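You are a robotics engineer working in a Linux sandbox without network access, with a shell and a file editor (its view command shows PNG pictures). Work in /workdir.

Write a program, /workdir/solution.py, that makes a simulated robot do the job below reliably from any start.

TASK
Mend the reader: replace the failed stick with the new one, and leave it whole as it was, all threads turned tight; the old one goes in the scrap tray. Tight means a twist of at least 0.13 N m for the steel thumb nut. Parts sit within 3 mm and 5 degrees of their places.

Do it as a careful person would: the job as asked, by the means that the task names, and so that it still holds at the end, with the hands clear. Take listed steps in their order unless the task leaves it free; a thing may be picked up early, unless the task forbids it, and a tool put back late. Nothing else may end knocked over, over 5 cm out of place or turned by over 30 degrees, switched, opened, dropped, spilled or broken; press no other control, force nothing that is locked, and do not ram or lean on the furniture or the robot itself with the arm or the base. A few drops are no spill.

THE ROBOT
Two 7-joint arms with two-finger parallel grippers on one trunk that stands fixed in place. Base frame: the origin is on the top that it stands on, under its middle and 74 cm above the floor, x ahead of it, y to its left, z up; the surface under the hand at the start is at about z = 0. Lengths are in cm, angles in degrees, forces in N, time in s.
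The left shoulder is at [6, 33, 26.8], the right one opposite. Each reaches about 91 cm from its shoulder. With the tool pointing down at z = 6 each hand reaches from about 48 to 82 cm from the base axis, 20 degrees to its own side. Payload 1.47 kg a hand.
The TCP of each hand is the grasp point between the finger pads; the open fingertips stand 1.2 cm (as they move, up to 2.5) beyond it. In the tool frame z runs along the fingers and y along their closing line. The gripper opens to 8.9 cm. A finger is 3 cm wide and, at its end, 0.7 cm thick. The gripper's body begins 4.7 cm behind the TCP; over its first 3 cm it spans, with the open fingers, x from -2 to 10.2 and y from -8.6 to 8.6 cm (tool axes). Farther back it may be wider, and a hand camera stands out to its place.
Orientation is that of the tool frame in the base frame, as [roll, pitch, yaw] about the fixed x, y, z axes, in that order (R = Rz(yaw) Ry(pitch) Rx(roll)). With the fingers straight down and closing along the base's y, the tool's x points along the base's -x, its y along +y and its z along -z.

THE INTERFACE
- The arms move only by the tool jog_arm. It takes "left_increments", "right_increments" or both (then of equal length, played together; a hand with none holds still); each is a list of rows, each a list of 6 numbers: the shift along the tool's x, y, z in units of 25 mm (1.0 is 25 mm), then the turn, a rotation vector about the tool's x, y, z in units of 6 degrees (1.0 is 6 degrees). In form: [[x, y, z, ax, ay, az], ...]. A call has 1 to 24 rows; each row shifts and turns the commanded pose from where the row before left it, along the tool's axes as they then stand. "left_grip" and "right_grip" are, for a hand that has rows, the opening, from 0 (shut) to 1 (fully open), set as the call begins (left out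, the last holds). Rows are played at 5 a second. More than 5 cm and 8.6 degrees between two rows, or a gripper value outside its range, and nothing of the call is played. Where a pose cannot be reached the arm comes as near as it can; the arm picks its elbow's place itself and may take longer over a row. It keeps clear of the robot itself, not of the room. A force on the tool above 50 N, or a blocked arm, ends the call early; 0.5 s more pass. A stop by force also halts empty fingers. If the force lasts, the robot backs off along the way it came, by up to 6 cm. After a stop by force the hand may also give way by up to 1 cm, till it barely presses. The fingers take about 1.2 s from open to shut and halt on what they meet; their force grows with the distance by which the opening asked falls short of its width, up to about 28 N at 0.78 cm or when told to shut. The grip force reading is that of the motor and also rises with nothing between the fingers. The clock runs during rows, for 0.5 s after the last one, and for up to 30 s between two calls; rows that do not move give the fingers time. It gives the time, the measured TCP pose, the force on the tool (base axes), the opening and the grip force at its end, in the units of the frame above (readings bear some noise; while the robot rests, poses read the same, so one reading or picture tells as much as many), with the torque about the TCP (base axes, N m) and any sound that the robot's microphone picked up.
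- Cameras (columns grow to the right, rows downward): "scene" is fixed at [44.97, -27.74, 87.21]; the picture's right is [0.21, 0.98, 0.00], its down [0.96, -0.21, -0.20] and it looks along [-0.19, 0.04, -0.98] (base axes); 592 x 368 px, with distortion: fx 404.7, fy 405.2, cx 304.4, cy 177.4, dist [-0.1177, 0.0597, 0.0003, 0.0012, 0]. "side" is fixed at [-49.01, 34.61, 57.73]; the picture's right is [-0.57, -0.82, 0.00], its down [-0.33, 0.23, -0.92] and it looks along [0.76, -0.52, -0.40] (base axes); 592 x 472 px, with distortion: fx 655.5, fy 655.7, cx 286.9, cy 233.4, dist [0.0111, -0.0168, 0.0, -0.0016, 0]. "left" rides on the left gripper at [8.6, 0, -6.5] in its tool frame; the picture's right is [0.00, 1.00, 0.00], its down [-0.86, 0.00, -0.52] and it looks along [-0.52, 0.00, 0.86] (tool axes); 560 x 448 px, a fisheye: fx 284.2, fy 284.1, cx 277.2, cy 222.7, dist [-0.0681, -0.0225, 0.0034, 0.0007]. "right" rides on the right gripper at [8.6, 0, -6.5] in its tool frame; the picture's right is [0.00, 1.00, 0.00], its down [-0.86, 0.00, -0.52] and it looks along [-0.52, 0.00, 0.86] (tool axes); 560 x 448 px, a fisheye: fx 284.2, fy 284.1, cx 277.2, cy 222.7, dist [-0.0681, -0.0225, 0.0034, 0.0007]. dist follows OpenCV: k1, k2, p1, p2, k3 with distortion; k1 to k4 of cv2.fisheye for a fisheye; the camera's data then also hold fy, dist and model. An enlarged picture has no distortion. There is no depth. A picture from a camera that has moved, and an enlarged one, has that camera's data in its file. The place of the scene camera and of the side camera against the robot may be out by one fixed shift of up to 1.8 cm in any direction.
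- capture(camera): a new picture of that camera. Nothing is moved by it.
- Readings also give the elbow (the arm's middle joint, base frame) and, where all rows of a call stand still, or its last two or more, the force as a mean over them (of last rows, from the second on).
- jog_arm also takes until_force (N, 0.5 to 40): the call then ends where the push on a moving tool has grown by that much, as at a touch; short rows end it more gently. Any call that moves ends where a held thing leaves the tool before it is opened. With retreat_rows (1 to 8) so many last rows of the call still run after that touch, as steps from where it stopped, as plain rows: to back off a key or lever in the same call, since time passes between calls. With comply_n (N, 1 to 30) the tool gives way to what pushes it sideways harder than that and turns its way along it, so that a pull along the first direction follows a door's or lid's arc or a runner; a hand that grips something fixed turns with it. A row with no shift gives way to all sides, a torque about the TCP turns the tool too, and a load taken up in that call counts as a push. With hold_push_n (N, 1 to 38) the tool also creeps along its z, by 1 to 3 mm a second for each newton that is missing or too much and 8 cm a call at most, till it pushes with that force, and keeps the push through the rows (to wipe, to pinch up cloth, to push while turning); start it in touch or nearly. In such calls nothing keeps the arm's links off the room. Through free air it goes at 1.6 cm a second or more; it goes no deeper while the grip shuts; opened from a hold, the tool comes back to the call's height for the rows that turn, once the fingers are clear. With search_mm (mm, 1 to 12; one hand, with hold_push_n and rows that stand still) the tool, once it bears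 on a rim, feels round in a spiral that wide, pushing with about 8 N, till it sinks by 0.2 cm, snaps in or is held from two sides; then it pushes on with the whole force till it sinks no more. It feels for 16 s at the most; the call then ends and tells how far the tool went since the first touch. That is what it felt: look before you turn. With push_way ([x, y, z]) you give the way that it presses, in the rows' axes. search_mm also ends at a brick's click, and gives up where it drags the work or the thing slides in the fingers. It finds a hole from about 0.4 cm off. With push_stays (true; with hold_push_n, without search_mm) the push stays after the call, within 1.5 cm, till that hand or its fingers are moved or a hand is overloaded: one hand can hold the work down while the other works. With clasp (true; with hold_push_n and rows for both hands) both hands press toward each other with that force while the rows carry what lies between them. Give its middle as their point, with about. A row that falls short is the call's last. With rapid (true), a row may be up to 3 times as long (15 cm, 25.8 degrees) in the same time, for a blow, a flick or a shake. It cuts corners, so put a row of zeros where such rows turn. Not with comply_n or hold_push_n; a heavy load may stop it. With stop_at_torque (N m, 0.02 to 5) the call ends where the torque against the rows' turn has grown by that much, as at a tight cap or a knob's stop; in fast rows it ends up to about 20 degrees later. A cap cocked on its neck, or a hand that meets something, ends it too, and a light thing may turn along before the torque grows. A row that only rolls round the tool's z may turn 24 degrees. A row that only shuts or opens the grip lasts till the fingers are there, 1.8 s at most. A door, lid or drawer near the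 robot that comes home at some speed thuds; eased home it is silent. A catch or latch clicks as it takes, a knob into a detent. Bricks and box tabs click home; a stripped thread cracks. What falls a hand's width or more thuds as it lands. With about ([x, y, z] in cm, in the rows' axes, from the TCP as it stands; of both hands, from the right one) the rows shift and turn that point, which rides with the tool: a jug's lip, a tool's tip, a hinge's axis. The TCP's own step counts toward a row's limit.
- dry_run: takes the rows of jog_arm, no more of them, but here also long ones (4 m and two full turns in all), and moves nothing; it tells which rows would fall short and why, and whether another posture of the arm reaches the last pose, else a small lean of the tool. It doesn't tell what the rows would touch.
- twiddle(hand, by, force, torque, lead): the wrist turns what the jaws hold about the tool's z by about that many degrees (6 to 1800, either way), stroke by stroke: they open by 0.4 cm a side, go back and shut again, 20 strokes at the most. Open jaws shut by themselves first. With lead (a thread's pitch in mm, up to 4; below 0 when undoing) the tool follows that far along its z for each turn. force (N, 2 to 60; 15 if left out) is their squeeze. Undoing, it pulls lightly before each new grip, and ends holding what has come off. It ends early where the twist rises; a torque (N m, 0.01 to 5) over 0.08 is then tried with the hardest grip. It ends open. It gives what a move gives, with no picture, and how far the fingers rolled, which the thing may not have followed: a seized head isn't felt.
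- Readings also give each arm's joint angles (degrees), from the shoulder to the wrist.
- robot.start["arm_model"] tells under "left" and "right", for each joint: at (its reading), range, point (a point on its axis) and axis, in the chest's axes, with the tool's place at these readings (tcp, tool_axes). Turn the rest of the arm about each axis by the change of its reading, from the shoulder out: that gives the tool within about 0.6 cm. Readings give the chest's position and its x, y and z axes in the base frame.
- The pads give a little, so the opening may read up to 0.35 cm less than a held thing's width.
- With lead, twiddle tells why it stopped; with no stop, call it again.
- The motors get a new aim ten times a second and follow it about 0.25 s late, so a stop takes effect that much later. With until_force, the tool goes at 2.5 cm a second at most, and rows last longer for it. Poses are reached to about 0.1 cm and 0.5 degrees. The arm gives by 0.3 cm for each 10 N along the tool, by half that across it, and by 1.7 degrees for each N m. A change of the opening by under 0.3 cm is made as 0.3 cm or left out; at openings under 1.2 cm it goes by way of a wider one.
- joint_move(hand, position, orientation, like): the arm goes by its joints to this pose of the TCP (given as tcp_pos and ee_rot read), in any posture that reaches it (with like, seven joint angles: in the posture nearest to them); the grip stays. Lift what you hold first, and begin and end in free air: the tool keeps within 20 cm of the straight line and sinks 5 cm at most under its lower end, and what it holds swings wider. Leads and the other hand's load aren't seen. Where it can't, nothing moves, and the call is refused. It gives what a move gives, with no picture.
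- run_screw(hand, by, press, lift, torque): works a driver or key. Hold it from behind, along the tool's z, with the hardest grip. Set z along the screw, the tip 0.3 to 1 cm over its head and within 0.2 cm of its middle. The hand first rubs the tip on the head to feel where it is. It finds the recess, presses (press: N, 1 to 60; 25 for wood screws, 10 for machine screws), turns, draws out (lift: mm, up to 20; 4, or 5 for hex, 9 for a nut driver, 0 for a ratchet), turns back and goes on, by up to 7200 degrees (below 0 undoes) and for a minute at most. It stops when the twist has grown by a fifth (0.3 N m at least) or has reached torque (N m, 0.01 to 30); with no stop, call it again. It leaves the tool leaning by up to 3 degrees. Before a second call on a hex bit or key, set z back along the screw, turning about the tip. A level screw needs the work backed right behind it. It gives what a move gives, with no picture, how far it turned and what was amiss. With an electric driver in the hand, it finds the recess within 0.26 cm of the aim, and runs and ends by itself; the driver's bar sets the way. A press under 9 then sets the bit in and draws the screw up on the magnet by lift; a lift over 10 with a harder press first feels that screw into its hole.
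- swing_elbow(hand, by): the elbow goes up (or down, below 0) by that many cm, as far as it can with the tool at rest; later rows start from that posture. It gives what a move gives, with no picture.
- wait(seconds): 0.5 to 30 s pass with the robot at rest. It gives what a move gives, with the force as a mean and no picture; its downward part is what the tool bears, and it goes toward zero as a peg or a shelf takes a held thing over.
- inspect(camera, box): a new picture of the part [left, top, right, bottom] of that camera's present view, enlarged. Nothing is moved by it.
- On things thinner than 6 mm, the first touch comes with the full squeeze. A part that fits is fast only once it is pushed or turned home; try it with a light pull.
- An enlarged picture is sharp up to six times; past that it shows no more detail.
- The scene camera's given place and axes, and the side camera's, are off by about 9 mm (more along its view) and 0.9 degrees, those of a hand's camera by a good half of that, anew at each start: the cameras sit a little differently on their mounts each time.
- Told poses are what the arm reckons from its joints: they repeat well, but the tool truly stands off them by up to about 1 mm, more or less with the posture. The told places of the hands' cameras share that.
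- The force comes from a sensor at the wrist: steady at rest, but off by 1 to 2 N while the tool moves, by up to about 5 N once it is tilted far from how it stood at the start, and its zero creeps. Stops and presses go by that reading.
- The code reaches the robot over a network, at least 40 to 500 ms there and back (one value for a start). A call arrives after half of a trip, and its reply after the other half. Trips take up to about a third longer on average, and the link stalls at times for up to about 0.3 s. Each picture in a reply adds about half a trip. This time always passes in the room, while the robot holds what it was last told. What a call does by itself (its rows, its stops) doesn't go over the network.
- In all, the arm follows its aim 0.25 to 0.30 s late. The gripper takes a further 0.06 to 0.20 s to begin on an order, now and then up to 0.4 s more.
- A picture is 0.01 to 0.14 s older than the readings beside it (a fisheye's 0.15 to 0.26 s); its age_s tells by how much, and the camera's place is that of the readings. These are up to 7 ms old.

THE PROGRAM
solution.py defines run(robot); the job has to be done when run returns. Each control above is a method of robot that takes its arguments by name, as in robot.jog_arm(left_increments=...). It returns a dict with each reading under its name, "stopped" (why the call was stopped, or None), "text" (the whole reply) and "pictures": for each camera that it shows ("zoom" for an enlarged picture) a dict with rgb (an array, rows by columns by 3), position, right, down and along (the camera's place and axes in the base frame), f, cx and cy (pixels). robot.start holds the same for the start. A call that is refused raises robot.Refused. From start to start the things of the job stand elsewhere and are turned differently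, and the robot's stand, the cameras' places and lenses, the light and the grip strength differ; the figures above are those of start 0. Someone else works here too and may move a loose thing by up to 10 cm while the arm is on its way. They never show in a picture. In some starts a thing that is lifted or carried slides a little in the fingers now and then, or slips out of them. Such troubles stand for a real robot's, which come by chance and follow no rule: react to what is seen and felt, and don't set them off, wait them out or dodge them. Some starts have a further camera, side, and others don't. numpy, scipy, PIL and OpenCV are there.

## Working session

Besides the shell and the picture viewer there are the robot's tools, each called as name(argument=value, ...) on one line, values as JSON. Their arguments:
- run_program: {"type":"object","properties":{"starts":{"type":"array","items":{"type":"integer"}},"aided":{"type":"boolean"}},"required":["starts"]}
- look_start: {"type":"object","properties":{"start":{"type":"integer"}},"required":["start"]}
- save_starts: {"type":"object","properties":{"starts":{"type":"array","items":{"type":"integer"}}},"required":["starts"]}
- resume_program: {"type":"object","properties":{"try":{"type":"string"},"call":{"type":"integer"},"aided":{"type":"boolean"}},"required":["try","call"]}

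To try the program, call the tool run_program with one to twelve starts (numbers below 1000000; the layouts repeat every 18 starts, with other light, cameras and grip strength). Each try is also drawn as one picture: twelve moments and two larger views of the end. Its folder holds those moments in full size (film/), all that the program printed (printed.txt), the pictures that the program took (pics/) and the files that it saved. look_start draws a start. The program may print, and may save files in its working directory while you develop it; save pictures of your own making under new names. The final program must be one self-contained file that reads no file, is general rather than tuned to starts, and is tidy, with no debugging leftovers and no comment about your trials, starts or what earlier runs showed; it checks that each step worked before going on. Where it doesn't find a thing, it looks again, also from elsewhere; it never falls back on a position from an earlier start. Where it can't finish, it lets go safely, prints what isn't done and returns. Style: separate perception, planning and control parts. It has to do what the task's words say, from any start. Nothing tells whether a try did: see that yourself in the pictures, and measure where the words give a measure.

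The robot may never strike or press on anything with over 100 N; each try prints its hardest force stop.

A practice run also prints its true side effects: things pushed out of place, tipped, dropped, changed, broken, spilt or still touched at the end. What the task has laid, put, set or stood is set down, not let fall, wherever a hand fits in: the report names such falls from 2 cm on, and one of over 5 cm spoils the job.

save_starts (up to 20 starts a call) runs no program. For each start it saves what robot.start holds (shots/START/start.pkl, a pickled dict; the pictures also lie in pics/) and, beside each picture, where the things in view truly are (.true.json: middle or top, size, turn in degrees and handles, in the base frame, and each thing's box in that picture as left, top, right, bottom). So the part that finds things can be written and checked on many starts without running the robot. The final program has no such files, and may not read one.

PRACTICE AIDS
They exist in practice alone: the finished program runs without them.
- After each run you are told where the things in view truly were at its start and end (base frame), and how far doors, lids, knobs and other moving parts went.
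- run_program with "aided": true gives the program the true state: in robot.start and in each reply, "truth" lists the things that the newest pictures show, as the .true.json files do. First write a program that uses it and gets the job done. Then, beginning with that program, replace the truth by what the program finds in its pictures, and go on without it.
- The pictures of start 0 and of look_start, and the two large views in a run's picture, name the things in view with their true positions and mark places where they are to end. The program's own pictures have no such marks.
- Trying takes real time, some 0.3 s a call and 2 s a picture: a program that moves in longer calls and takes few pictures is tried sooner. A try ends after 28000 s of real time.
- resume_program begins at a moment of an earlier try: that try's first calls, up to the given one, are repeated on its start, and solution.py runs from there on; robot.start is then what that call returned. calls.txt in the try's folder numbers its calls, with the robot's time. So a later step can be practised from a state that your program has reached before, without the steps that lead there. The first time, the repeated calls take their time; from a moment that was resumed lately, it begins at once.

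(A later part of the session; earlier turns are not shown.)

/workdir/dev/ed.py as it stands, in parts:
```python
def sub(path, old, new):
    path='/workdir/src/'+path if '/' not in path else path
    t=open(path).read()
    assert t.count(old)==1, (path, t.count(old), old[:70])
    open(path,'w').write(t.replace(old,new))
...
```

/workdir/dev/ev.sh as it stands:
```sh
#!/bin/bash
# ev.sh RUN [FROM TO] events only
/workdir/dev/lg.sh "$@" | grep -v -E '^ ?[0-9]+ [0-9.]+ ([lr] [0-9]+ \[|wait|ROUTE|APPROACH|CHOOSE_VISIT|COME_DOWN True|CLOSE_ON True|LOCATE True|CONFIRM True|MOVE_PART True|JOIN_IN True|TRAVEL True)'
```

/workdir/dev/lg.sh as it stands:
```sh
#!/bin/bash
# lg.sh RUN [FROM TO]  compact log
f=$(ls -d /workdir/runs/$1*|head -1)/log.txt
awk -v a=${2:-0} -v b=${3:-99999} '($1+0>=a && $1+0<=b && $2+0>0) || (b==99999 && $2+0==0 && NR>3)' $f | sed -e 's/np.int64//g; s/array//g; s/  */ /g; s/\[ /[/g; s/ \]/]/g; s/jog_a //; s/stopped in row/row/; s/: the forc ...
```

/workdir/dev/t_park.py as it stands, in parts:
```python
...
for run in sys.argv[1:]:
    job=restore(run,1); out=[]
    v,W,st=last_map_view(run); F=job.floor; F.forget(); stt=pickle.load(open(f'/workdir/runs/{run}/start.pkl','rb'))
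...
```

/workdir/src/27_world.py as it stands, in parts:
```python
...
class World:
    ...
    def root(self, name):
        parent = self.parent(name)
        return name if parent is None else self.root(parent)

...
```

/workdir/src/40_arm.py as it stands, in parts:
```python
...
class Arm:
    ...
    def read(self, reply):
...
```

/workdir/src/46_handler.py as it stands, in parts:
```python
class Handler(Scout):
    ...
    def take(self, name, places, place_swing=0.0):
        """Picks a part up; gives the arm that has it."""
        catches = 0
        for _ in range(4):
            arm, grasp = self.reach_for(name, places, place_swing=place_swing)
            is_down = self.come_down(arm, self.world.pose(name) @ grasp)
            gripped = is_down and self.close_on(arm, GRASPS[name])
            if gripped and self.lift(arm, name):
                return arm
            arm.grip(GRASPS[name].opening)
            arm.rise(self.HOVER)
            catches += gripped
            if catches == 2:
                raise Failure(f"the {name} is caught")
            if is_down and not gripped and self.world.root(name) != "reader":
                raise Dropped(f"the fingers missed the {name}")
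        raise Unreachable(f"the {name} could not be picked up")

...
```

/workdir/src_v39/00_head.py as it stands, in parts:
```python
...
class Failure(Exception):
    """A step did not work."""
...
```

```bash
cd /workdir; grep "==" runs/039_start122/printed.txt | tail -4; n=$(grep "== 19" runs/039_start122/printed.txt | sed 's/.*\[\([0-9]*\) .*/\1/'); dev/ev.sh 039_start122 $n $((n+92)) | grep -v -E "FALLEN second nut 1|SEARCH" | cut -c1-190 | head -40
```

```text
== 18 [628 1210s] tighten the first nut
== 19 [734 1414s] put the second nut on
== 20 [826 1616s] tighten the second nut
== 21 [930 1826s] check the work
 734 1413.6 REFIT first nut on reader True rating 0.95 moved [-0.01 0.06 0 0 0.03 0] ERR [-0.05 -0.02 -0.01] yaw -85.1 tilt 0
 734 1413.6 ===== 19 put the second nut on
 736 1425.4 joint l 1 [0 0 0 0 0 0] -> [-35.63, 56.96, 33.98] [180.0, -0.1, 149.9] F [0.6, 0.6, -0.2] T [-0.09, 0.08, -0.01] w 3.17 q [-138 0 -12 98 0 81 0] 
 740 1431.7 REFUSED joint_move it found no way there; nothing moved
 741 1433.1 joint r 1 [0 0 0 0 0 0] -> [-35.6, -57.0, 33.98] [179.8, 0.0, -150.0] F [0.4, -0.4, -1.2] T [0.07, 0.08, 0.03] w 3.2 q [-136 0 -14 98 0 82 0] 
 742 1433.1 REFUSED joint_move it found no way there; nothing moved
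 747 1454.6 joint r 1 [0 0 0 0 0 0] -> [11.83, 13.53, 33.97] [-179.9, 0.2, -46.5] F [0.7, -0.3, -0.9] T [0.05, 0.15, 0.02] w 3.2 q [77 -2 5 101 0 81 129] 
 749 1458.2 RATE second nut right 0.98 [11.86 13.52 0] yaw -46.5 moved [0 -0.01 0 0 0 0] ERR [-0.04 -0.08 -0.05] yaw 28.5 tilt 0
 752 1464.3 CLOSE_ON False
 756 1468.9 RATE second nut right 0.02 [11.86 13.52 0] yaw -46.5 moved [0 0 0 0 0 0] ERR [2.06 -8.38 -0.05] yaw 30.5 tilt 0
 758 1468.9 RATE second nut right 0.23 [20 24.53 0] yaw -46.5 moved [-0.2 0.1 0 0 0 0] ERR [10.2 2.63 -0.05] yaw 30.5 tilt 0
 759 1468.9 RATE second nut right 0.20 [23.45 24.26 0] yaw -46.5 moved [0.25 -0.4 0 0 0 0] ERR [13.65 2.36 -0.05] yaw 30.5 tilt 0
 760 1468.9 RATE second nut right 0.18 [16.87 10.67 0] yaw -46.5 moved [-0.03 -0.1 0 0 0 0] ERR [7.07 -11.23 -0.05] yaw 30.5 tilt 0
 763 1472.4 RATE second nut right 0.40 [19.78 22.25 0] yaw -46.5 moved [-0.08 -0.03 0 0 0 0] ERR [9.98 0.35 -0.05] yaw 30.5 tilt 0
 764 1472.4 RATE second nut right 0.25 [16.76 24.95 0] yaw -46.5 moved [-0.31 0.02 0 0 0 0] ERR [6.96 3.05 -0.05] yaw 30.5 tilt 0
 765 1472.4 RATE second nut right 0.17 [16.8 10.81 0] yaw -46.5 moved [-0.04 -0.05 0 0 0 0] ERR [7. -11.09 -0.05] yaw 30.5 tilt 0
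 768 1475.6 RATE second nut right 0.98 [9.69 21.8 0] yaw -46.5 moved [-0.11 -0.14 0 0 0 0] ERR [-0.11 -0.1 -0.05] yaw 30.5 tilt 0
 768 1475.6 FIND second nut
 768 1475.6 LOCATE MOVED
 775 1494.1 joint r 1 [0 0 0 0 0 0] -> [9.21, 14.9, 34.04] [179.9, 0.1, -106.6] F [0.5, 0.1, -1.0] T [0.0, 0.12, 0.0] w 3.2 q [66 0 20 98 0 82 -167] 
 778 1502.1 joint r 1 [0 0 0 0 0 0] -> [9.2, 14.9, 33.97] [-180.0, -0.1, -106.6] F [0.5, -0.4, -1.0] T [0.06, 0.1, 0.0] w 3.2 q [63 0 23 98 0 82 -167] 
 779 1505.2 TRAVEL BLOCKED
 781 1509.2 REFUSED joint_move it found no way there; nothing moved
 782 1510.8 joint r 1 [0 0 0 0 0 0] -> [9.19, 14.86, 33.99] [180.0, 0.2, -106.5] F [0.3, -0.2, -1.1] T [0.03, 0.07, 0.0] w 3.2 q [60 0 26 99 0 81 -167] 
 783 1510.8 REFUSED joint_move it found no way there; nothing moved
 788 1532.6 joint r 1 [0 0 0 0 0 0] -> [-35.55, -57.02, 34.04] [-179.8, 0.0, -150.0] F [0.3, -0.3, -0.9] T [0.05, 0.07, 0.01] w 3.2 q [-129 0 -22 98 0 82 0] 
 792 1538.3 REFUSED joint_move it found no way there; nothing moved
 793 1539.7 joint l 1 [0 0 0 0 0 0] -> [-35.59, 57.02, 33.99] [180.0, -0.1, 149.9] F [0.1, 0.9, -0.4] T [-0.14, 0.01, -0.02] w 3.17 q [-136 0 -14 98 0 81 0] 
 794 1549.8 joint l 1 [0 0 0 0 0 0] -> [15.38, 4.54, 33.99] [179.9, 0.0, -106.5] F [0.4, 0.8, -0.6] T [-0.13, 0.05, -0.01] w 3.17 q [172 -37 -64 108 148 -91 -173] 
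 796 1554.1 RATE second nut left 0.95 [9.84 21.91 0] yaw 73.5 moved [0.14 -0.11 0 0 0 0] ERR [0.04 0.01 -0.05] yaw -29.5 tilt 0
 803 1570.7 REFUSED joint_move it found no way there; nothing moved
 804 1570.7 REFUSED joint_move it found no way there; nothing moved
 805 1570.7 REFUSED joint_move it found no way there; nothing moved
 810 1590.1 REFUSED joint_move it found no way there; nothing moved
 812 1595.5 RATE reader left 0.89 [30.55 2.06 0.02] yaw -107.0 moved [-0.04 -0.04 0.02 0 -0.04 0.14] ERR [0.05 0.06 -0.03] yaw 0.0 tilt 0
 813 1595.5 REFIT second nut on left True rating 0.98 moved [0.05 0.01 -0.03 -0.02 0.54 0] ERR [0.03 0.05 -0.07] yaw -29.3 tilt 0
 820 1610.0 THREAD_ON True
 822 1612.9 START_NUT (np.True_, np.float64(-0.08), [([32.9, 9.7, 3.9], 0), ([28.2, -5.6, 3.5], 0)])
 825 1615.8 RATE reader left 0.69 [30.61 2.05 0.01] yaw -107.3 moved [0 0.06 0.01 -0.02 -0.08 -0.37] ERR [0.11 0.05 -0.04] yaw -0.3 tilt 0
 826 1615.8 REFIT second nut on reader True rating 0.97 moved [0 0.07 0 0 0.01 0] ERR [0.03 0.01 0.05] yaw -31.3 tilt 0
```

```bash
cd /workdir; cat > /tmp/e1.py <<'EOF'
exec(open('/workdir/dev/ed.py').read())
sub('46_handler.py','''        catches = 0
''','''        catches = misses = 0
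''')
sub('46_handler.py','''            catches += gripped
            if catches == 2:
                raise Failure(f"the {name} is caught")
            if is_down and not gripped and self.world.root(name) != "reader":
''','''            catches, misses = catches + gripped, misses + (is_down and not gripped)
            if catches == 2:
                raise Failure(f"the {name} is caught")
            if misses == 2 and self.world.root(name) != "reader":
''')
EOF
python3 /tmp/e1.py; python3 dev/undefined.py; sed -i 's/restore(run,1)/restore(run,1)/' dev/t_park.py; python3 dev/t_park.py 039_start117 039_start123 039_start114 039_start116 2>&1 | tail -5;  python3 dev/build.py stop=99
```

```text
undefined {}
attrs set()
unused []
long lines []
039_start117 9 | first nut n=50 [ 34. -24.] c=2.8 | second nut n=50 [ 35. -30.] c=3.6 | hood n=22 [ 11. -13.] c=4.8 | heat sink n=25 [25.  2.] c=5.8
039_start123 15 | first nut n=50 [ 31. -44.] c=9.3 | second nut n=50 [  9. -16.] c=3.1 | hood n=50 [ 42. -32.] c=2.8 | heat sink n=50 [ 16. -19.] c=2.7
039_start114 6 | first nut n=50 [ 18. -10.] c=1.0 | second nut n=50 [33. -4.] c=1.1 | hood n=39 [ 27. -28.] c=2.3 | heat sink n=38 [33.  7.] c=0.8
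039_start116 8 | first nut n=50 [ 22. -15.] c=0.9 | second nut n=50 [ 14. -13.] c=1.0 | hood n=31 [44. -3.] c=1.4 | heat sink n=38 [32.  0.] c=0.7
```

run_program(starts=[117,121,123,108,127,129,130,133,135,136,138,141], aided=true)

```text
start 117: the program ran to its end; ended at 1878 s after 918 calls; force stops 0; side effects: none; picture: runs/049_start117/film.png
truly, at the start (base frame, cm): reader base middle [22.1, -12.9, 2.0], turned -52.0 degrees; heat sink middle [22.1, -12.9, 3.1], turned -52.0 degrees; fan hood middle [22.1, -12.9, 3.8], turned -52.0 degrees; new stick middle [10.5, -22.9, 0.4], turned -8.0 degrees; steel thumb nut middle [17.1, -6.6, 3.5], turned -52.0 degrees; steel thumb nut middle [27.0, -19.2, 3.5], turned -52.0 degrees; scrap tray top [25.0, -33.3, 0.4], turned -90.0 degrees; reader leaflet middle [47.3, -21.8, 13.3], turned -78.0 degrees; side panel middle [37.1, 16.7, 5.8], turned -90.0 degrees; side panel middle [33.5, 16.7, 5.8], turned -90.0 degrees; side panel holder middle [35.0, 16.7, 0.8], turned -90.0 degrees; red thumb nut middle [23.5, 8.2, 0.6], turned -90.0 degrees; red thumb nut middle [23.5, 13.7, 0.6], turned -90.0 degrees; scrap tray middle [25.0, -33.3, 1.1], turned -90.0 degrees; backup cell middle [14.5, 9.2, 2.5], turned -90.0 degrees; red thumb nut middle [23.5, 19.2, 0.6], turned -90.0 degrees
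truly, at the end (base frame, cm): reader base middle [22.0, -13.0, 2.0], turned -51.0 degrees; heat sink middle [21.9, -13.0, 3.1], turned -50.0 degrees; fan hood middle [21.9, -13.0, 3.8], turned -51.0 degrees; new stick middle [22.2, -13.3, 1.8], turned 39.0 degrees; steel thumb nut middle [16.9, -6.8, 3.5], turned 44.0 degrees; steel thumb nut middle [27.1, -19.2, 3.5], turned 1.0 degrees; failed stick middle [25.0, -33.0, 0.8], turned 0.0 degrees; scrap tray top [25.0, -33.3, 0.4], turned -90.0 degrees
== 0 [0 0s] find the reader, the new stick and the tray
== 1 [62 138s] take the first nut off
== 2 [188 372s] take the second nut off
== 3 [312 593s] take the hood off
== 4 [328 626s] take the heat sink off
== 5 [358 700s] look into the reader
== 6 [363 716s] pull the plug
== 7 [400 807s] put the plug aside
== 8 [413 831s] draw the old stick from its socket
== 9 [469 940s] put the old stick in the tray
== 10 [490 986s] lay the new stick in
== 11 [513 1039s] push the new stick home
== 12 [573 1163s] push the plug in
== 13 [606 1224s] put the heat sink on
== 14 [629 1281s] put the hood on
== 15 [659 1353s] put the first nut on
== 16 [681 1395s] tighten the first nut
== 17 [784 1603s] put the second nut on
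== 18 [809 1661s] tighten the second nut
== 19 [913 1864s] check the work
[918 1878s] The reader is mended.
END calls 918 sim 1878 real 2379 cpu 74

start 121: the program ran to its end; ended at 1732 s after 906 calls; force stops 0; side effects: none; picture: runs/049_start121/film.png
truly, at the start (base frame, cm): reader base middle [25.6, -4.8, 2.0], turned -78.0 degrees; heat sink middle [25.6, -4.8, 3.1], turned -78.0 degrees; fan hood middle [25.6, -4.8, 3.8], turned -78.0 degrees; new stick middle [15.1, -23.6, 0.4], turned 29.0 degrees; steel thumb nut middle [24.0, 3.0, 3.5], turned -78.0 degrees; steel thumb nut middle [27.2, -12.6, 3.5], turned -78.0 degrees; scrap tray top [32.2, -21.7, 0.4], turned 10.0 degrees; side panel middle [38.5, 16.7, 5.8], turned -90.0 degrees; side panel middle [42.1, 16.7, 5.8], turned -90.0 degrees; reader leaflet middle [56.1, -21.5, 13.3], turned -88.0 degrees; scrap tray middle [32.2, -21.7, 1.1], turned 10.0 degrees; side panel holder middle [40.0, 16.7, 0.8], turned -90.0 degrees; red thumb nut middle [28.5, 8.2, 0.6], turned -90.0 degrees; red thumb nut middle [28.5, 13.7, 0.6], turned -90.0 degrees; red thumb nut middle [28.5, 19.2, 0.6], turned -90.0 degrees; dust filter middle [20.5, 19.1, 4.0], turned -90.0 degrees
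truly, at the end (base frame, cm): reader base middle [25.6, -4.6, 2.0], turned -79.0 degrees; heat sink middle [25.7, -4.6, 3.1], turned -79.0 degrees; fan hood middle [25.7, -4.5, 3.8], turned -79.0 degrees; new stick middle [25.7, -4.9, 1.8], turned 11.0 degrees; steel thumb nut middle [24.1, 3.3, 3.5], turned -48.0 degrees; steel thumb nut middle [27.1, -12.5, 3.5], turned 14.0 degrees; failed stick middle [31.9, -21.9, 0.8], turned 100.0 degrees; scrap tray top [32.2, -21.7, 0.4], turned 10.0 degrees
== 0 [0 0s] find the reader, the new stick and the tray
== 1 [52 108s] take the first nut off
== 2 [180 334s] take the second nut off
== 3 [304 546s] take the hood off
== 4 [320 576s] take the heat sink off
== 5 [336 604s] look into the reader
== 6 [339 607s] pull the plug
== 7 [444 872s] put the plug aside
== 8 [454 888s] draw the old stick from its socket
== 9 [499 976s] put the old stick in the tray
== 10 [520 1019s] lay the new stick in
== 11 [544 1070s] push the new stick home
== 12 [590 1163s] push the plug in
== 13 [619 1213s] put the heat sink on
== 14 [636 1242s] put the hood on
== 15 [657 1276s] put the first nut on
== 16 [679 1317s] tighten the first nut
== 17 [781 1504s] put the second nut on
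== 18 [799 1531s] tighten the second nut
== 19 [901 1718s] check the work
[906 1732s] The reader is mended.
END calls 906 sim 1732 real 2237 cpu 99

start 123: the program ran to its end; ended at 3031 s after 1311 calls; force stops 0; side effects: none; picture: runs/049_start123/film.png
truly, at the start (base frame, cm): reader base middle [25.6, -34.8, 2.0], turned -134.0 degrees; heat sink middle [25.6, -34.8, 3.1], turned -134.0 degrees; fan hood middle [25.6, -34.8, 3.8], turned -134.0 degrees; new stick middle [33.8, -61.1, 0.4], turned 8.0 degrees; steel thumb nut middle [31.1, -29.0, 3.5], turned -134.0 degrees; steel thumb nut middle [20.1, -40.6, 3.5], turned -134.0 degrees; scrap tray top [17.9, -53.9, 0.4], turned 96.0 degrees; side panel middle [47.1, -8.3, 5.8], turned -90.0 degrees; side panel middle [43.5, -8.3, 5.8], turned -90.0 degrees; side panel holder middle [45.0, -8.3, 0.8], turned -90.0 degrees; scrap tray middle [17.9, -53.9, 1.1], turned 96.0 degrees; red thumb nut middle [33.5, -0.3, 0.6], turned -90.0 degrees; red thumb nut middle [33.5, -5.8, 0.6], turned -90.0 degrees; red thumb nut middle [33.5, -11.3, 0.6], turned -90.0 degrees; top plate middle [46.5, 17.2, 1.5], turned -90.0 degrees; controller card middle [25.5, 0.9, 4.3], turned -90.0 degrees
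truly, at the end (base frame, cm): reader base middle [25.4, -35.0, 2.0], turned -133.0 degrees; heat sink middle [25.4, -35.0, 3.1], turned -133.0 degrees; fan hood middle [25.3, -35.0, 3.8], turned -133.0 degrees; new stick middle [25.1, -35.3, 1.8], turned -43.0 degrees; retaining plug middle [28.2, -32.0, 1.8], turned 111.0 degrees; steel thumb nut middle [30.8, -29.2, 3.5], turned -18.0 degrees; steel thumb nut middle [19.9, -40.9, 3.5], turned 125.0 degrees; failed stick middle [18.0, -54.6, 0.8], turned -174.0 degrees; scrap tray top [17.9, -53.9, 0.4], turned 96.0 degrees
== 0 [0 0s] find the reader, the new stick and the tray
== 1 [51 118s] take the first nut off
== 2 [184 388s] take the second nut off
== 3 [316 655s] take the hood off
== 4 [332 689s] take the heat sink off
== 5 [349 728s] look into the reader
== 6 [364 771s] pull the plug
== 7 [398 851s] put the plug aside
== 8 [407 867s] draw the old stick from its socket
== 9 [450 963s] put the old stick in the tray
== 10 [480 1027s] lay the new stick in
== 11 [499 1064s] push the new stick home
== 12 [545 1153s] push the plug in
[555 1180s] Trouble: the plug slipped out of the fingers; looking for it.
[571 1227s] Trouble: the plug is not where it fell; looking for it.
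== 13 [669 1481s] put the heat sink on
[688 1535s] Trouble: the left arm falls short; trying another way.
[695 1551s] Trouble: the heat sink slipped out of the fingers; looking for it.
[739 1660s] Trouble: the heat sink slipped out of the fingers; looking for it.
[747 1680s] Trouble: no hand reaches there; trying another way.
[803 1853s] Trouble: the left hand doesn't reach there; trying another way.
== 14 [844 1948s] put the hood on
[882 2070s] Trouble: the left hand doesn't reach there; trying another way.
[927 2171s] Trouble: the left arm falls short; trying another way.
[950 2223s] Trouble: the left arm falls short; trying another way.
[991 2327s] Trouble: the left hand doesn't reach there; trying another way.
== 15 [1020 2390s] put the first nut on
== 16 [1057 2478s] tighten the first nut
== 17 [1163 2701s] put the second nut on
== 18 [1197 2783s] tighten the second nut
== 19 [1301 2991s] check the work
[1311 3031s] The reader is mended.
END calls 1311 sim 3031 real 3763 cpu 231

start 108: the program ran to its end; ended at 1786 s after 925 calls; force stops 0; side effects: none; picture: runs/049_start108/film.png
truly, at the start (base frame, cm): reader base middle [30.0, -15.5, 2.0], turned -44.0 degrees; heat sink middle [30.0, -15.5, 3.1], turned -44.0 degrees; fan hood middle [30.0, -15.5, 3.8], turned -44.0 degrees; new stick middle [17.2, -32.2, 0.4], turned 3.0 degrees; steel thumb nut middle [24.2, -10.0, 3.5], turned -44.0 degrees; steel thumb nut middle [35.8, -21.1, 3.5], turned -44.0 degrees; failed stick middle [30.2, -15.8, 1.8], turned 46.0 degrees; scrap tray top [31.2, -35.6, 0.4], turned 91.0 degrees; scrap tray middle [31.2, -35.6, 1.1], turned 91.0 degrees; reader leaflet middle [58.5, -18.2, 13.3], turned -76.0 degrees; side panel middle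 [43.5, 16.7, 5.8], turned -90.0 degrees; red thumb nut middle [33.5, 8.2, 0.6], turned -90.0 degrees; side panel middle [47.1, 16.7, 5.8], turned -90.0 degrees; backup cell middle [24.5, 9.2, 2.5], turned -90.0 degrees; red thumb nut middle [33.5, 13.7, 0.6], turned -90.0 degrees; case fan middle [25.5, 15.7, 2.9], turned -90.0 degrees
truly, at the end (base frame, cm): reader base middle [29.9, -15.5, 2.0], turned -44.0 degrees; heat sink middle [30.0, -15.5, 3.1], turned -44.0 degrees; fan hood middle [29.8, -15.5, 3.8], turned -44.0 degrees; new stick middle [30.2, -15.7, 1.8], turned 46.0 degrees; steel thumb nut middle [24.2, -9.9, 3.5], turned 142.0 degrees; steel thumb nut middle [35.7, -21.0, 3.5], turned 47.0 degrees; failed stick middle [31.2, -35.6, 0.8], turned -180.0 degrees; scrap tray top [31.2, -35.6, 0.4], turned 91.0 degrees
== 0 [0 0s] find the reader, the new stick and the tray
== 1 [62 134s] take the first nut off
== 2 [189 357s] take the second nut off
== 3 [314 576s] take the hood off
== 4 [335 624s] take the heat sink off
== 5 [351 653s] look into the reader
== 6 [354 657s] pull the plug
== 7 [395 746s] put the plug aside
== 8 [424 798s] draw the old stick from its socket
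== 9 [469 882s] put the old stick in the tray
== 10 [488 917s] lay the new stick in
[488 917s] Trouble: no hand reaches there; trying another way.
[488 917s] Trouble: no hand reaches there; trying another way.
[497 951s] Trouble: no hand reaches there; trying another way.
[497 951s] Trouble: no hand reaches there; trying another way.
== 11 [550 1093s] push the new stick home
== 12 [595 1180s] push the plug in
== 13 [628 1238s] put the heat sink on
== 14 [645 1268s] put the hood on
== 15 [666 1303s] put the first nut on
== 16 [695 1359s] tighten the first nut
== 17 [797 1546s] put the second nut on
== 18 [816 1580s] tighten the second nut
== 19 [920 1771s] check the work
[925 1786s] The reader is mended.
END calls 925 sim 1786 real 2283 cpu 102

start 127: the program ran to its end; ended at 1654 s after 880 calls; force stops 0; side effects: none; picture: runs/049_start127/film.png
truly, at the start (base frame, cm): reader base middle [32.9, -3.1, 2.0], turned -117.0 degrees; heat sink middle [32.9, -3.1, 3.1], turned -117.0 degrees; fan hood middle [32.9, -3.1, 3.8], turned -117.0 degrees; new stick middle [20.9, -22.6, 0.4], turned -9.0 degrees; steel thumb nut middle [36.5, 4.0, 3.5], turned -117.0 degrees; steel thumb nut middle [29.2, -10.2, 3.5], turned -117.0 degrees; failed stick middle [32.7, -3.4, 1.8], turned -27.0 degrees; scrap tray top [30.0, -23.3, 0.4], turned -90.0 degrees; side panel middle [38.5, 26.7, 5.8], turned -90.0 degrees; side panel middle [42.1, 26.7, 5.8], turned -90.0 degrees; scrap tray middle [30.0, -23.3, 1.1], turned -90.0 degrees; red thumb nut middle [28.5, 18.2, 0.6], turned -90.0 degrees; reader leaflet middle [61.6, -15.6, 13.3], turned -91.0 degrees; side panel holder middle [40.0, 26.7, 0.8], turned -90.0 degrees; red thumb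 nut middle [28.5, 23.7, 0.6], turned -90.0 degrees; backup cell middle [19.5, 19.2, 2.5], turned -90.0 degrees
truly, at the end (base frame, cm): reader base middle [32.9, -3.1, 2.0], turned -117.0 degrees; heat sink middle [32.9, -3.1, 3.1], turned -117.0 degrees; fan hood middle [32.9, -3.1, 3.8], turned -118.0 degrees; new stick middle [32.7, -3.4, 1.8], turned -27.0 degrees; retaining plug middle [34.8, 0.6, 1.8], turned -25.0 degrees; steel thumb nut middle [36.5, 4.0, 3.5], turned -26.0 degrees; steel thumb nut middle [29.3, -10.2, 3.5], turned -21.0 degrees; failed stick middle [30.1, -23.4, 0.8], turned -180.0 degrees; scrap tray top [30.0, -23.3, 0.4], turned -90.0 degrees
== 0 [0 0s] find the reader, the new stick and the tray
== 1 [52 107s] take the first nut off
== 2 [178 332s] take the second nut off
== 3 [302 541s] take the hood off
== 4 [318 572s] take the heat sink off
== 5 [334 601s] look into the reader
== 6 [337 604s] pull the plug
== 7 [376 689s] put the plug aside
== 8 [385 704s] draw the old stick from its socket
== 9 [427 781s] put the old stick in the tray
== 10 [446 816s] lay the new stick in
[461 858s] Trouble: the new stick slipped out of the fingers; looking for it.
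== 11 [506 962s] push the new stick home
== 12 [549 1048s] push the plug in
== 13 [577 1100s] put the heat sink on
== 14 [604 1139s] put the hood on
== 15 [633 1188s] put the first nut on
== 16 [652 1225s] tighten the first nut
== 17 [756 1416s] put the second nut on
== 18 [774 1444s] tighten the second nut
== 19 [875 1640s] check the work
[880 1654s] The reader is mended.
END calls 880 sim 1654 real 2200 cpu 102

start 129: the program ran to its end; ended at 1785 s after 929 calls; force stops 0; side effects: none; picture: runs/049_start129/film.png
truly, at the start (base frame, cm): reader base middle [25.8, 5.0, 2.0], turned -93.0 degrees; heat sink middle [25.8, 5.0, 3.1], turned -93.0 degrees; fan hood middle [25.8, 5.0, 3.8], turned -93.0 degrees; new stick middle [22.4, -21.6, 0.4], turned 33.0 degrees; steel thumb nut middle [26.2, 13.0, 3.5], turned -93.0 degrees; steel thumb nut middle [25.4, -2.9, 3.5], turned -93.0 degrees; scrap tray top [10.8, -18.5, 0.4], turned -55.0 degrees; side panel middle [38.5, 26.7, 5.8], turned -90.0 degrees; side panel middle [42.1, 26.7, 5.8], turned -90.0 degrees; side panel holder middle [40.0, 26.7, 0.8], turned -90.0 degrees; red thumb nut middle [28.5, 23.7, 0.6], turned -90.0 degrees; red thumb nut middle [28.5, 29.2, 0.6], turned -90.0 degrees; red thumb nut middle [28.5, 18.2, 0.6], turned -90.0 degrees; dust filter middle [20.5, 29.1, 4.0], turned -90.0 degrees; case fan middle [20.5, 25.7, 2.9], turned -90.0 degrees; reader leaflet middle [59.9, 3.1, 13.3], turned -86.0 degrees
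truly, at the end (base frame, cm): reader base middle [25.6, 5.3, 2.0], turned -94.0 degrees; heat sink middle [25.7, 5.3, 3.1], turned -94.0 degrees; fan hood middle [25.6, 5.2, 3.8], turned -94.0 degrees; new stick middle [25.6, 5.0, 1.8], turned -4.0 degrees; steel thumb nut middle [26.2, 13.3, 3.5], turned -120.0 degrees; steel thumb nut middle [25.1, -2.7, 3.5], turned -153.0 degrees; failed stick middle [9.8, -17.1, 0.8], turned -145.0 degrees; scrap tray top [10.8, -18.5, 0.4], turned -55.0 degrees
== 0 [0 0s] find the reader, the new stick and the tray
== 1 [52 109s] take the first nut off
== 2 [178 342s] take the second nut off
== 3 [302 568s] take the hood off
== 4 [318 600s] take the heat sink off
== 5 [334 631s] look into the reader
== 6 [337 634s] pull the plug
== 7 [377 731s] put the plug aside
== 8 [386 746s] draw the old stick from its socket
== 9 [427 818s] put the old stick in the tray
== 10 [453 879s] lay the new stick in
[462 896s] Trouble: the new stick slipped out of the fingers; looking for it.
== 11 [493 962s] push the new stick home
== 12 [539 1057s] push the plug in
== 13 [567 1108s] put the heat sink on
== 14 [584 1140s] put the hood on
== 15 [608 1182s] put the first nut on
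== 16 [675 1301s] tighten the first nut
== 17 [777 1490s] put the second nut on
[786 1506s] Trouble: the second nut slipped out of the fingers; looking for it.
== 18 [818 1566s] tighten the second nut
== 19 [922 1761s] check the work
[929 1785s] The reader is mended.
END calls 929 sim 1785 real 2390 cpu 113

start 130: the program ran to its end; ended at 1593 s after 876 calls; force stops 0; side effects: none; picture: runs/049_start130/film.png
truly, at the start (base frame, cm): reader base middle [30.1, 5.2, 2.0], turned -92.0 degrees; heat sink middle [30.1, 5.2, 3.1], turned -92.0 degrees; fan hood middle [30.1, 5.2, 3.8], turned -92.0 degrees; new stick middle [12.5, -11.9, 0.4], turned -13.0 degrees; steel thumb nut middle [30.3, 13.2, 3.5], turned -92.0 degrees; steel thumb nut middle [29.8, -2.8, 3.5], turned -92.0 degrees; scrap tray top [30.2, -12.1, 0.4], turned 2.0 degrees; reader leaflet middle [56.2, -15.0, 13.3], turned -85.0 degrees; side panel middle [42.1, 26.7, 5.8], turned -90.0 degrees; side panel middle [38.5, 26.7, 5.8], turned -90.0 degrees; side panel holder middle [40.0, 26.7, 0.8], turned -90.0 degrees; scrap tray middle [30.2, -12.1, 1.1], turned 2.0 degrees; red thumb nut middle [28.5, 23.7, 0.6], turned -90.0 degrees; red thumb nut middle [28.5, 29.2, 0.6], turned -90.0 degrees; red thumb nut middle [28.5, 18.2, 0.6], turned -90.0 degrees; red thumb nut middle [28.5, 34.7, 0.6], turned -90.0 degrees
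truly, at the end (base frame, cm): reader base middle [30.0, 5.2, 2.0], turned -91.0 degrees; heat sink middle [29.9, 5.3, 3.1], turned -91.0 degrees; fan hood middle [30.0, 5.2, 3.8], turned -91.0 degrees; new stick middle [29.9, 4.9, 1.8], turned -1.0 degrees; steel thumb nut middle [30.1, 13.2, 3.5], turned 89.0 degrees; steel thumb nut middle [29.8, -2.8, 3.5], turned 0.0 degrees; failed stick middle [30.1, -12.0, 0.8], turned -88.0 degrees; scrap tray top [30.2, -12.1, 0.4], turned 2.0 degrees
== 0 [0 0s] find the reader, the new stick and the tray
== 1 [52 101s] take the first nut off
== 2 [178 318s] take the second nut off
== 3 [303 522s] take the hood off
== 4 [318 552s] take the heat sink off
== 5 [333 581s] look into the reader
== 6 [336 585s] pull the plug
== 7 [413 765s] put the plug aside
== 8 [425 792s] draw the old stick from its socket
== 9 [473 878s] put the old stick in the tray
== 10 [491 907s] lay the new stick in
== 11 [508 937s] push the new stick home
== 12 [554 1027s] push the plug in
== 13 [585 1088s] put the heat sink on
== 14 [602 1116s] put the hood on
== 15 [626 1158s] put the first nut on
== 16 [645 1187s] tighten the first nut
== 17 [746 1360s] put the second nut on
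== 18 [770 1399s] tighten the second nut
== 19 [871 1580s] check the work
[876 1594s] The reader is mended.
END calls 876 sim 1594 real 2071 cpu 92

start 133: the program ran to its end; ended at 2161 s after 1088 calls; force stops 0; side effects: none; picture: runs/049_start133/film.png
truly, at the start (base frame, cm): reader base middle [36.9, -3.7, 2.0], turned -64.0 degrees; heat sink middle [36.9, -3.7, 3.1], turned -64.0 degrees; fan hood middle [36.9, -3.7, 3.8], turned -64.0 degrees; new stick middle [34.5, -24.7, 0.4], turned 27.0 degrees; steel thumb nut middle [33.4, 3.5, 3.5], turned -64.0 degrees; steel thumb nut middle [40.5, -10.8, 3.5], turned -64.0 degrees; failed stick middle [37.1, -3.9, 1.8], turned 26.0 degrees; scrap tray top [15.9, -14.6, 0.4], turned 4.0 degrees; side panel middle [43.5, 26.7, 5.8], turned -90.0 degrees; side panel middle [47.1, 26.7, 5.8], turned -90.0 degrees; red thumb nut middle [33.5, 18.2, 0.6], turned -90.0 degrees; side panel holder middle [45.0, 26.7, 0.8], turned -90.0 degrees; red thumb nut middle [33.5, 23.7, 0.6], turned -90.0 degrees; backup cell middle [24.5, 19.2, 2.5], turned -90.0 degrees; red thumb nut middle [33.5, 29.2, 0.6], turned -90.0 degrees; case fan middle [25.5, 25.7, 2.9], turned -90.0 degrees
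truly, at the end (base frame, cm): reader base middle [36.6, -3.3, 2.0], turned -63.0 degrees; heat sink middle [36.7, -3.3, 3.1], turned -63.0 degrees; fan hood middle [36.6, -3.3, 3.8], turned -63.0 degrees; new stick middle [36.8, -3.6, 1.8], turned 27.0 degrees; retaining plug middle [34.7, 0.5, 1.8], turned 86.0 degrees; steel thumb nut middle [33.0, 3.9, 3.5], turned 180.0 degrees; steel thumb nut middle [40.2, -10.4, 3.5], turned 3.0 degrees; failed stick middle [15.6, -14.7, 0.8], turned 94.0 degrees; scrap tray top [15.9, -14.6, 0.4], turned 4.0 degrees
== 0 [0 0s] find the reader, the new stick and the tray
== 1 [52 114s] take the first nut off
== 2 [178 363s] take the second nut off
== 3 [302 591s] take the hood off
== 4 [318 624s] take the heat sink off
== 5 [334 658s] look into the reader
== 6 [337 661s] pull the plug
== 7 [373 745s] put the plug aside
== 8 [389 783s] draw the old stick from its socket
== 9 [439 880s] put the old stick in the tray
== 10 [460 926s] lay the new stick in
== 11 [694 1360s] push the new stick home
== 12 [740 1455s] push the plug in
== 13 [768 1511s] put the heat sink on
== 14 [793 1561s] put the hood on
== 15 [817 1617s] put the first nut on
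[826 1634s] Trouble: the first nut slipped out of the fingers; looking for it.
== 16 [858 1694s] tighten the first nut
== 17 [960 1896s] put the second nut on
== 18 [980 1933s] tighten the second nut
== 19 [1083 2145s] check the work
[1088 2161s] The reader is mended.
END calls 1088 sim 2161 real 2763 cpu 99

start 135: the program ran to its end; ended at 1929 s after 932 calls; force stops 0; side effects: none; picture: runs/049_start135/film.png
truly, at the start (base frame, cm): reader base middle [22.1, -12.9, 2.0], turned -52.0 degrees; heat sink middle [22.1, -12.9, 3.1], turned -52.0 degrees; fan hood middle [22.1, -12.9, 3.8], turned -52.0 degrees; new stick middle [10.5, -22.9, 0.4], turned -8.0 degrees; steel thumb nut middle [17.1, -6.6, 3.5], turned -52.0 degrees; steel thumb nut middle [27.0, -19.2, 3.5], turned -52.0 degrees; scrap tray top [25.0, -33.3, 0.4], turned -90.0 degrees; reader leaflet middle [47.3, -21.8, 13.3], turned -78.0 degrees; side panel middle [37.1, 16.7, 5.8], turned -90.0 degrees; side panel middle [33.5, 16.7, 5.8], turned -90.0 degrees; scrap tray middle [25.0, -33.3, 1.1], turned -90.0 degrees; side panel holder middle [35.0, 16.7, 0.8], turned -90.0 degrees; red thumb nut middle [23.5, 8.2, 0.6], turned -90.0 degrees; red thumb nut middle [23.5, 13.7, 0.6], turned -90.0 degrees; red thumb nut middle [23.5, 19.2, 0.6], turned -90.0 degrees
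truly, at the end (base frame, cm): reader base middle [22.1, -12.9, 2.0], turned -52.0 degrees; heat sink middle [22.1, -12.9, 3.1], turned -52.0 degrees; fan hood middle [22.0, -12.9, 3.8], turned -52.0 degrees; new stick middle [22.3, -13.2, 1.8], turned 38.0 degrees; retaining plug middle [19.5, -9.6, 1.8], turned 127.0 degrees; steel thumb nut middle [17.2, -6.6, 3.5], turned 7.0 degrees; steel thumb nut middle [27.0, -19.3, 3.5], turned 33.0 degrees; failed stick middle [25.1, -33.2, 0.8], turned 0.0 degrees; scrap tray top [25.0, -33.3, 0.4], turned -90.0 degrees
== 0 [0 0s] find the reader, the new stick and the tray
== 1 [52 119s] take the first nut off
== 2 [182 370s] take the second nut off
== 3 [306 598s] take the hood off
== 4 [322 629s] take the heat sink off
== 5 [338 659s] look into the reader
== 6 [341 663s] pull the plug
== 7 [378 759s] put the plug aside
== 8 [387 775s] draw the old stick from its socket
== 9 [440 874s] put the old stick in the tray
== 10 [461 921s] lay the new stick in
== 11 [484 976s] push the new stick home
== 12 [534 1077s] push the plug in
== 13 [562 1132s] put the heat sink on
== 14 [579 1164s] put the hood on
[589 1185s] Trouble: the hood slipped out of the fingers; looking for it.
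[601 1215s] Trouble: the hood is not where it fell; looking for it.
[613 1247s] Trouble: the hood is not where it fell; looking for it.
[625 1279s] Trouble: the hood is not where it fell; looking for it.
== 15 [674 1404s] put the first nut on
== 16 [701 1468s] tighten the first nut
== 17 [802 1669s] put the second nut on
== 18 [824 1708s] tighten the second nut
== 19 [927 1909s] check the work
[932 1929s] The reader is mended.
END calls 932 sim 1929 real 2497 cpu 140

start 136: the program ran to its end; ended at 1794 s after 840 calls; force stops 0; side effects: none; picture: runs/049_start136/film.png
truly, at the start (base frame, cm): reader base middle [21.5, 2.7, 2.0], turned -88.0 degrees; heat sink middle [21.5, 2.7, 3.1], turned -88.0 degrees; fan hood middle [21.5, 2.7, 3.8], turned -88.0 degrees; new stick middle [27.9, -12.6, 0.4], turned 3.0 degrees; steel thumb nut middle [21.2, 10.7, 3.5], turned -88.0 degrees; steel thumb nut middle [21.7, -5.3, 3.5], turned -88.0 degrees; scrap tray top [35.0, -23.3, 0.4], turned -90.0 degrees; reader leaflet middle [61.2, -15.5, 13.3], turned -86.0 degrees; side panel middle [43.5, 26.7, 5.8], turned -90.0 degrees; side panel middle [47.1, 26.7, 5.8], turned -90.0 degrees; scrap tray middle [35.0, -23.3, 1.1], turned -90.0 degrees; red thumb nut middle [33.5, 18.2, 0.6], turned -90.0 degrees; side panel holder middle [45.0, 26.7, 0.8], turned -90.0 degrees; red thumb nut middle [33.5, 23.7, 0.6], turned -90.0 degrees; backup cell middle [24.5, 19.2, 2.5], turned -90.0 degrees; red thumb nut middle [33.5, 29.2, 0.6], turned -90.0 degrees
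truly, at the end (base frame, cm): reader base middle [21.5, 2.6, 2.0], turned -88.0 degrees; heat sink middle [21.4, 2.7, 3.1], turned -88.0 degrees; fan hood middle [21.4, 2.7, 3.8], turned -87.0 degrees; new stick middle [21.5, 2.3, 1.8], turned 2.0 degrees; steel thumb nut middle [21.1, 10.6, 3.5], turned -37.0 degrees; steel thumb nut middle [21.8, -5.4, 3.5], turned -179.0 degrees; failed stick middle [35.0, -23.5, 0.8], turned -180.0 degrees; scrap tray top [35.0, -23.3, 0.4], turned -90.0 degrees
== 0 [0 0s] find the reader, the new stick and the tray
== 1 [62 150s] take the first nut off
== 2 [188 406s] take the second nut off
== 3 [313 655s] take the hood off
== 4 [329 692s] take the heat sink off
== 5 [345 726s] look into the reader
== 6 [348 731s] pull the plug
== 7 [381 816s] put the plug aside
== 8 [390 834s] draw the old stick from its socket
== 9 [437 937s] put the old stick in the tray
== 10 [456 977s] lay the new stick in
== 11 [474 1012s] push the new stick home
== 12 [521 1118s] push the plug in
== 13 [549 1176s] put the heat sink on
== 14 [566 1210s] put the hood on
== 15 [583 1246s] put the first nut on
== 16 [607 1297s] tighten the first nut
== 17 [711 1518s] put the second nut on
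== 18 [731 1558s] tighten the second nut
== 19 [835 1777s] check the work
[840 1794s] The reader is mended.
END calls 840 sim 1794 real 2256 cpu 73

start 138: the program ran to its end; ended at 1892 s after 924 calls; force stops 0; side effects: none; picture: runs/049_start138/film.png
truly, at the start (base frame, cm): reader base middle [32.8, -4.5, 2.0], turned -50.0 degrees; heat sink middle [32.8, -4.5, 3.1], turned -50.0 degrees; fan hood middle [32.8, -4.5, 3.8], turned -50.0 degrees; new stick middle [18.9, -10.0, 0.4], turned 26.0 degrees; steel thumb nut middle [27.7, 1.7, 3.5], turned -50.0 degrees; steel thumb nut middle [38.0, -10.6, 3.5], turned -50.0 degrees; scrap tray top [35.0, -23.3, 0.4], turned -90.0 degrees; reader leaflet middle [57.7, -14.8, 13.3], turned -96.0 degrees; scrap tray middle [35.0, -23.3, 1.1], turned -90.0 degrees; side panel middle [43.5, 26.7, 5.8], turned -90.0 degrees; side panel middle [47.1, 26.7, 5.8], turned -90.0 degrees; red thumb nut middle [33.5, 18.2, 0.6], turned -90.0 degrees; backup cell middle [24.5, 19.2, 2.5], turned -90.0 degrees; red thumb nut middle [33.5, 23.7, 0.6], turned -90.0 degrees; case fan middle [25.5, 25.7, 2.9], turned -90.0 degrees; side panel holder middle [45.0, 26.7, 0.8], turned -90.0 degrees
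truly, at the end (base frame, cm): reader base middle [32.8, -4.5, 2.0], turned -50.0 degrees; heat sink middle [32.9, -4.5, 3.1], turned -50.0 degrees; fan hood middle [32.9, -4.6, 3.8], turned -50.0 degrees; new stick middle [33.1, -4.8, 1.8], turned 40.0 degrees; retaining plug middle [30.1, -1.3, 1.8], turned 176.0 degrees; steel thumb nut middle [27.7, 1.6, 3.5], turned 8.0 degrees; steel thumb nut middle [38.0, -10.6, 3.5], turned 65.0 degrees; failed stick middle [35.1, -23.5, 0.8], turned 0.0 degrees; scrap tray top [35.0, -23.3, 0.4], turned -90.0 degrees
== 0 [0 0s] find the reader, the new stick and the tray
== 1 [63 140s] take the first nut off
== 2 [193 384s] take the second nut off
== 3 [317 610s] take the hood off
== 4 [337 664s] take the heat sink off
== 5 [352 696s] look into the reader
== 6 [355 700s] pull the plug
== 7 [395 798s] put the plug aside
[399 812s] Trouble: the plug slipped out of the fingers; looking for it.
== 8 [485 1035s] draw the old stick from its socket
== 9 [532 1130s] put the old stick in the tray
== 10 [553 1171s] lay the new stick in
== 11 [570 1202s] push the new stick home
== 12 [615 1297s] push the plug in
== 13 [645 1357s] put the heat sink on
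== 14 [662 1388s] put the hood on
== 15 [680 1424s] put the first nut on
== 16 [698 1457s] tighten the first nut
== 17 [799 1650s] put the second nut on
== 18 [818 1682s] tighten the second nut
== 19 [919 1876s] check the work
[924 1892s] The reader is mended.
END calls 924 sim 1892 real 2486 cpu 148

start 141: the program ran to its end; ended at 3277 s after 1810 calls; force stops 0; side effects: none; picture: runs/049_start141/film.png
truly, at the start (base frame, cm): reader base middle [25.6, -34.8, 2.0], turned -134.0 degrees; heat sink middle [25.6, -34.8, 3.1], turned -134.0 degrees; fan hood middle [25.6, -34.8, 3.8], turned -134.0 degrees; new stick middle [33.8, -61.1, 0.4], turned 8.0 degrees; steel thumb nut middle [31.1, -29.0, 3.5], turned -134.0 degrees; steel thumb nut middle [20.1, -40.6, 3.5], turned -134.0 degrees; scrap tray top [17.9, -53.9, 0.4], turned 96.0 degrees; side panel middle [47.1, -8.3, 5.8], turned -90.0 degrees; side panel middle [43.5, -8.3, 5.8], turned -90.0 degrees; side panel holder middle [45.0, -8.3, 0.8], turned -90.0 degrees; red thumb nut middle [33.5, -0.3, 0.6], turned -90.0 degrees; scrap tray middle [17.9, -53.9, 1.1], turned 96.0 degrees; red thumb nut middle [33.5, -5.8, 0.6], turned -90.0 degrees; controller card middle [25.5, 0.9, 4.3], turned -90.0 degrees; red thumb nut middle [33.5, -11.3, 0.6], turned -90.0 degrees; dust filter middle [25.5, -5.9, 4.0], turned -90.0 degrees
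truly, at the end (base frame, cm): reader base middle [26.4, -34.1, 2.0], turned -130.0 degrees; heat sink middle [10.0, -12.9, 0.9], turned 107.0 degrees; fan hood middle [41.5, -35.4, 1.2], turned -73.0 degrees; new stick middle [33.5, -41.9, 0.4], turned -40.0 degrees; retaining plug middle [23.4, -21.8, 1.3], turned 137.0 degrees; steel thumb nut middle [23.4, -21.8, 0.6], turned -39.0 degrees; steel thumb nut middle [37.2, -23.3, 0.6], turned 134.0 degrees; failed stick middle [18.0, -53.5, 0.8], turned -175.0 degrees; scrap tray top [17.9, -53.9, 0.4], turned 96.0 degrees
== 0 [0 0s] find the reader, the new stick and the tray
== 1 [53 111s] take the first nut off
== 2 [187 376s] take the second nut off
== 3 [318 630s] take the hood off
== 4 [334 661s] take the heat sink off
== 5 [355 706s] look into the reader
== 6 [365 732s] pull the plug
== 7 [399 811s] put the plug aside
== 8 [408 827s] draw the old stick from its socket
== 9 [460 940s] put the old stick in the tray
== 10 [495 1017s] lay the new stick in
[929 1760s] Trouble: the new stick does not go into its place; beginning the step again.
== 10 [931 1767s] lay the new stick in
[1367 2510s] Trouble: the new stick does not go into its place; beginning the step again.
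== 10 [1369 2516s] lay the new stick in
[1805 3258s] Could not lay the new stick in: the new stick does not go into its place.
[1810 3277s] Not done: lay the new stick in; push the new stick home; push the plug in; put the heat sink on; put the hood on; put the first nut on; tighten the first nut; put the second nut on; tighten the second nut; check the work.
END calls 1810 sim 3277 real 3906 cpu 115
```

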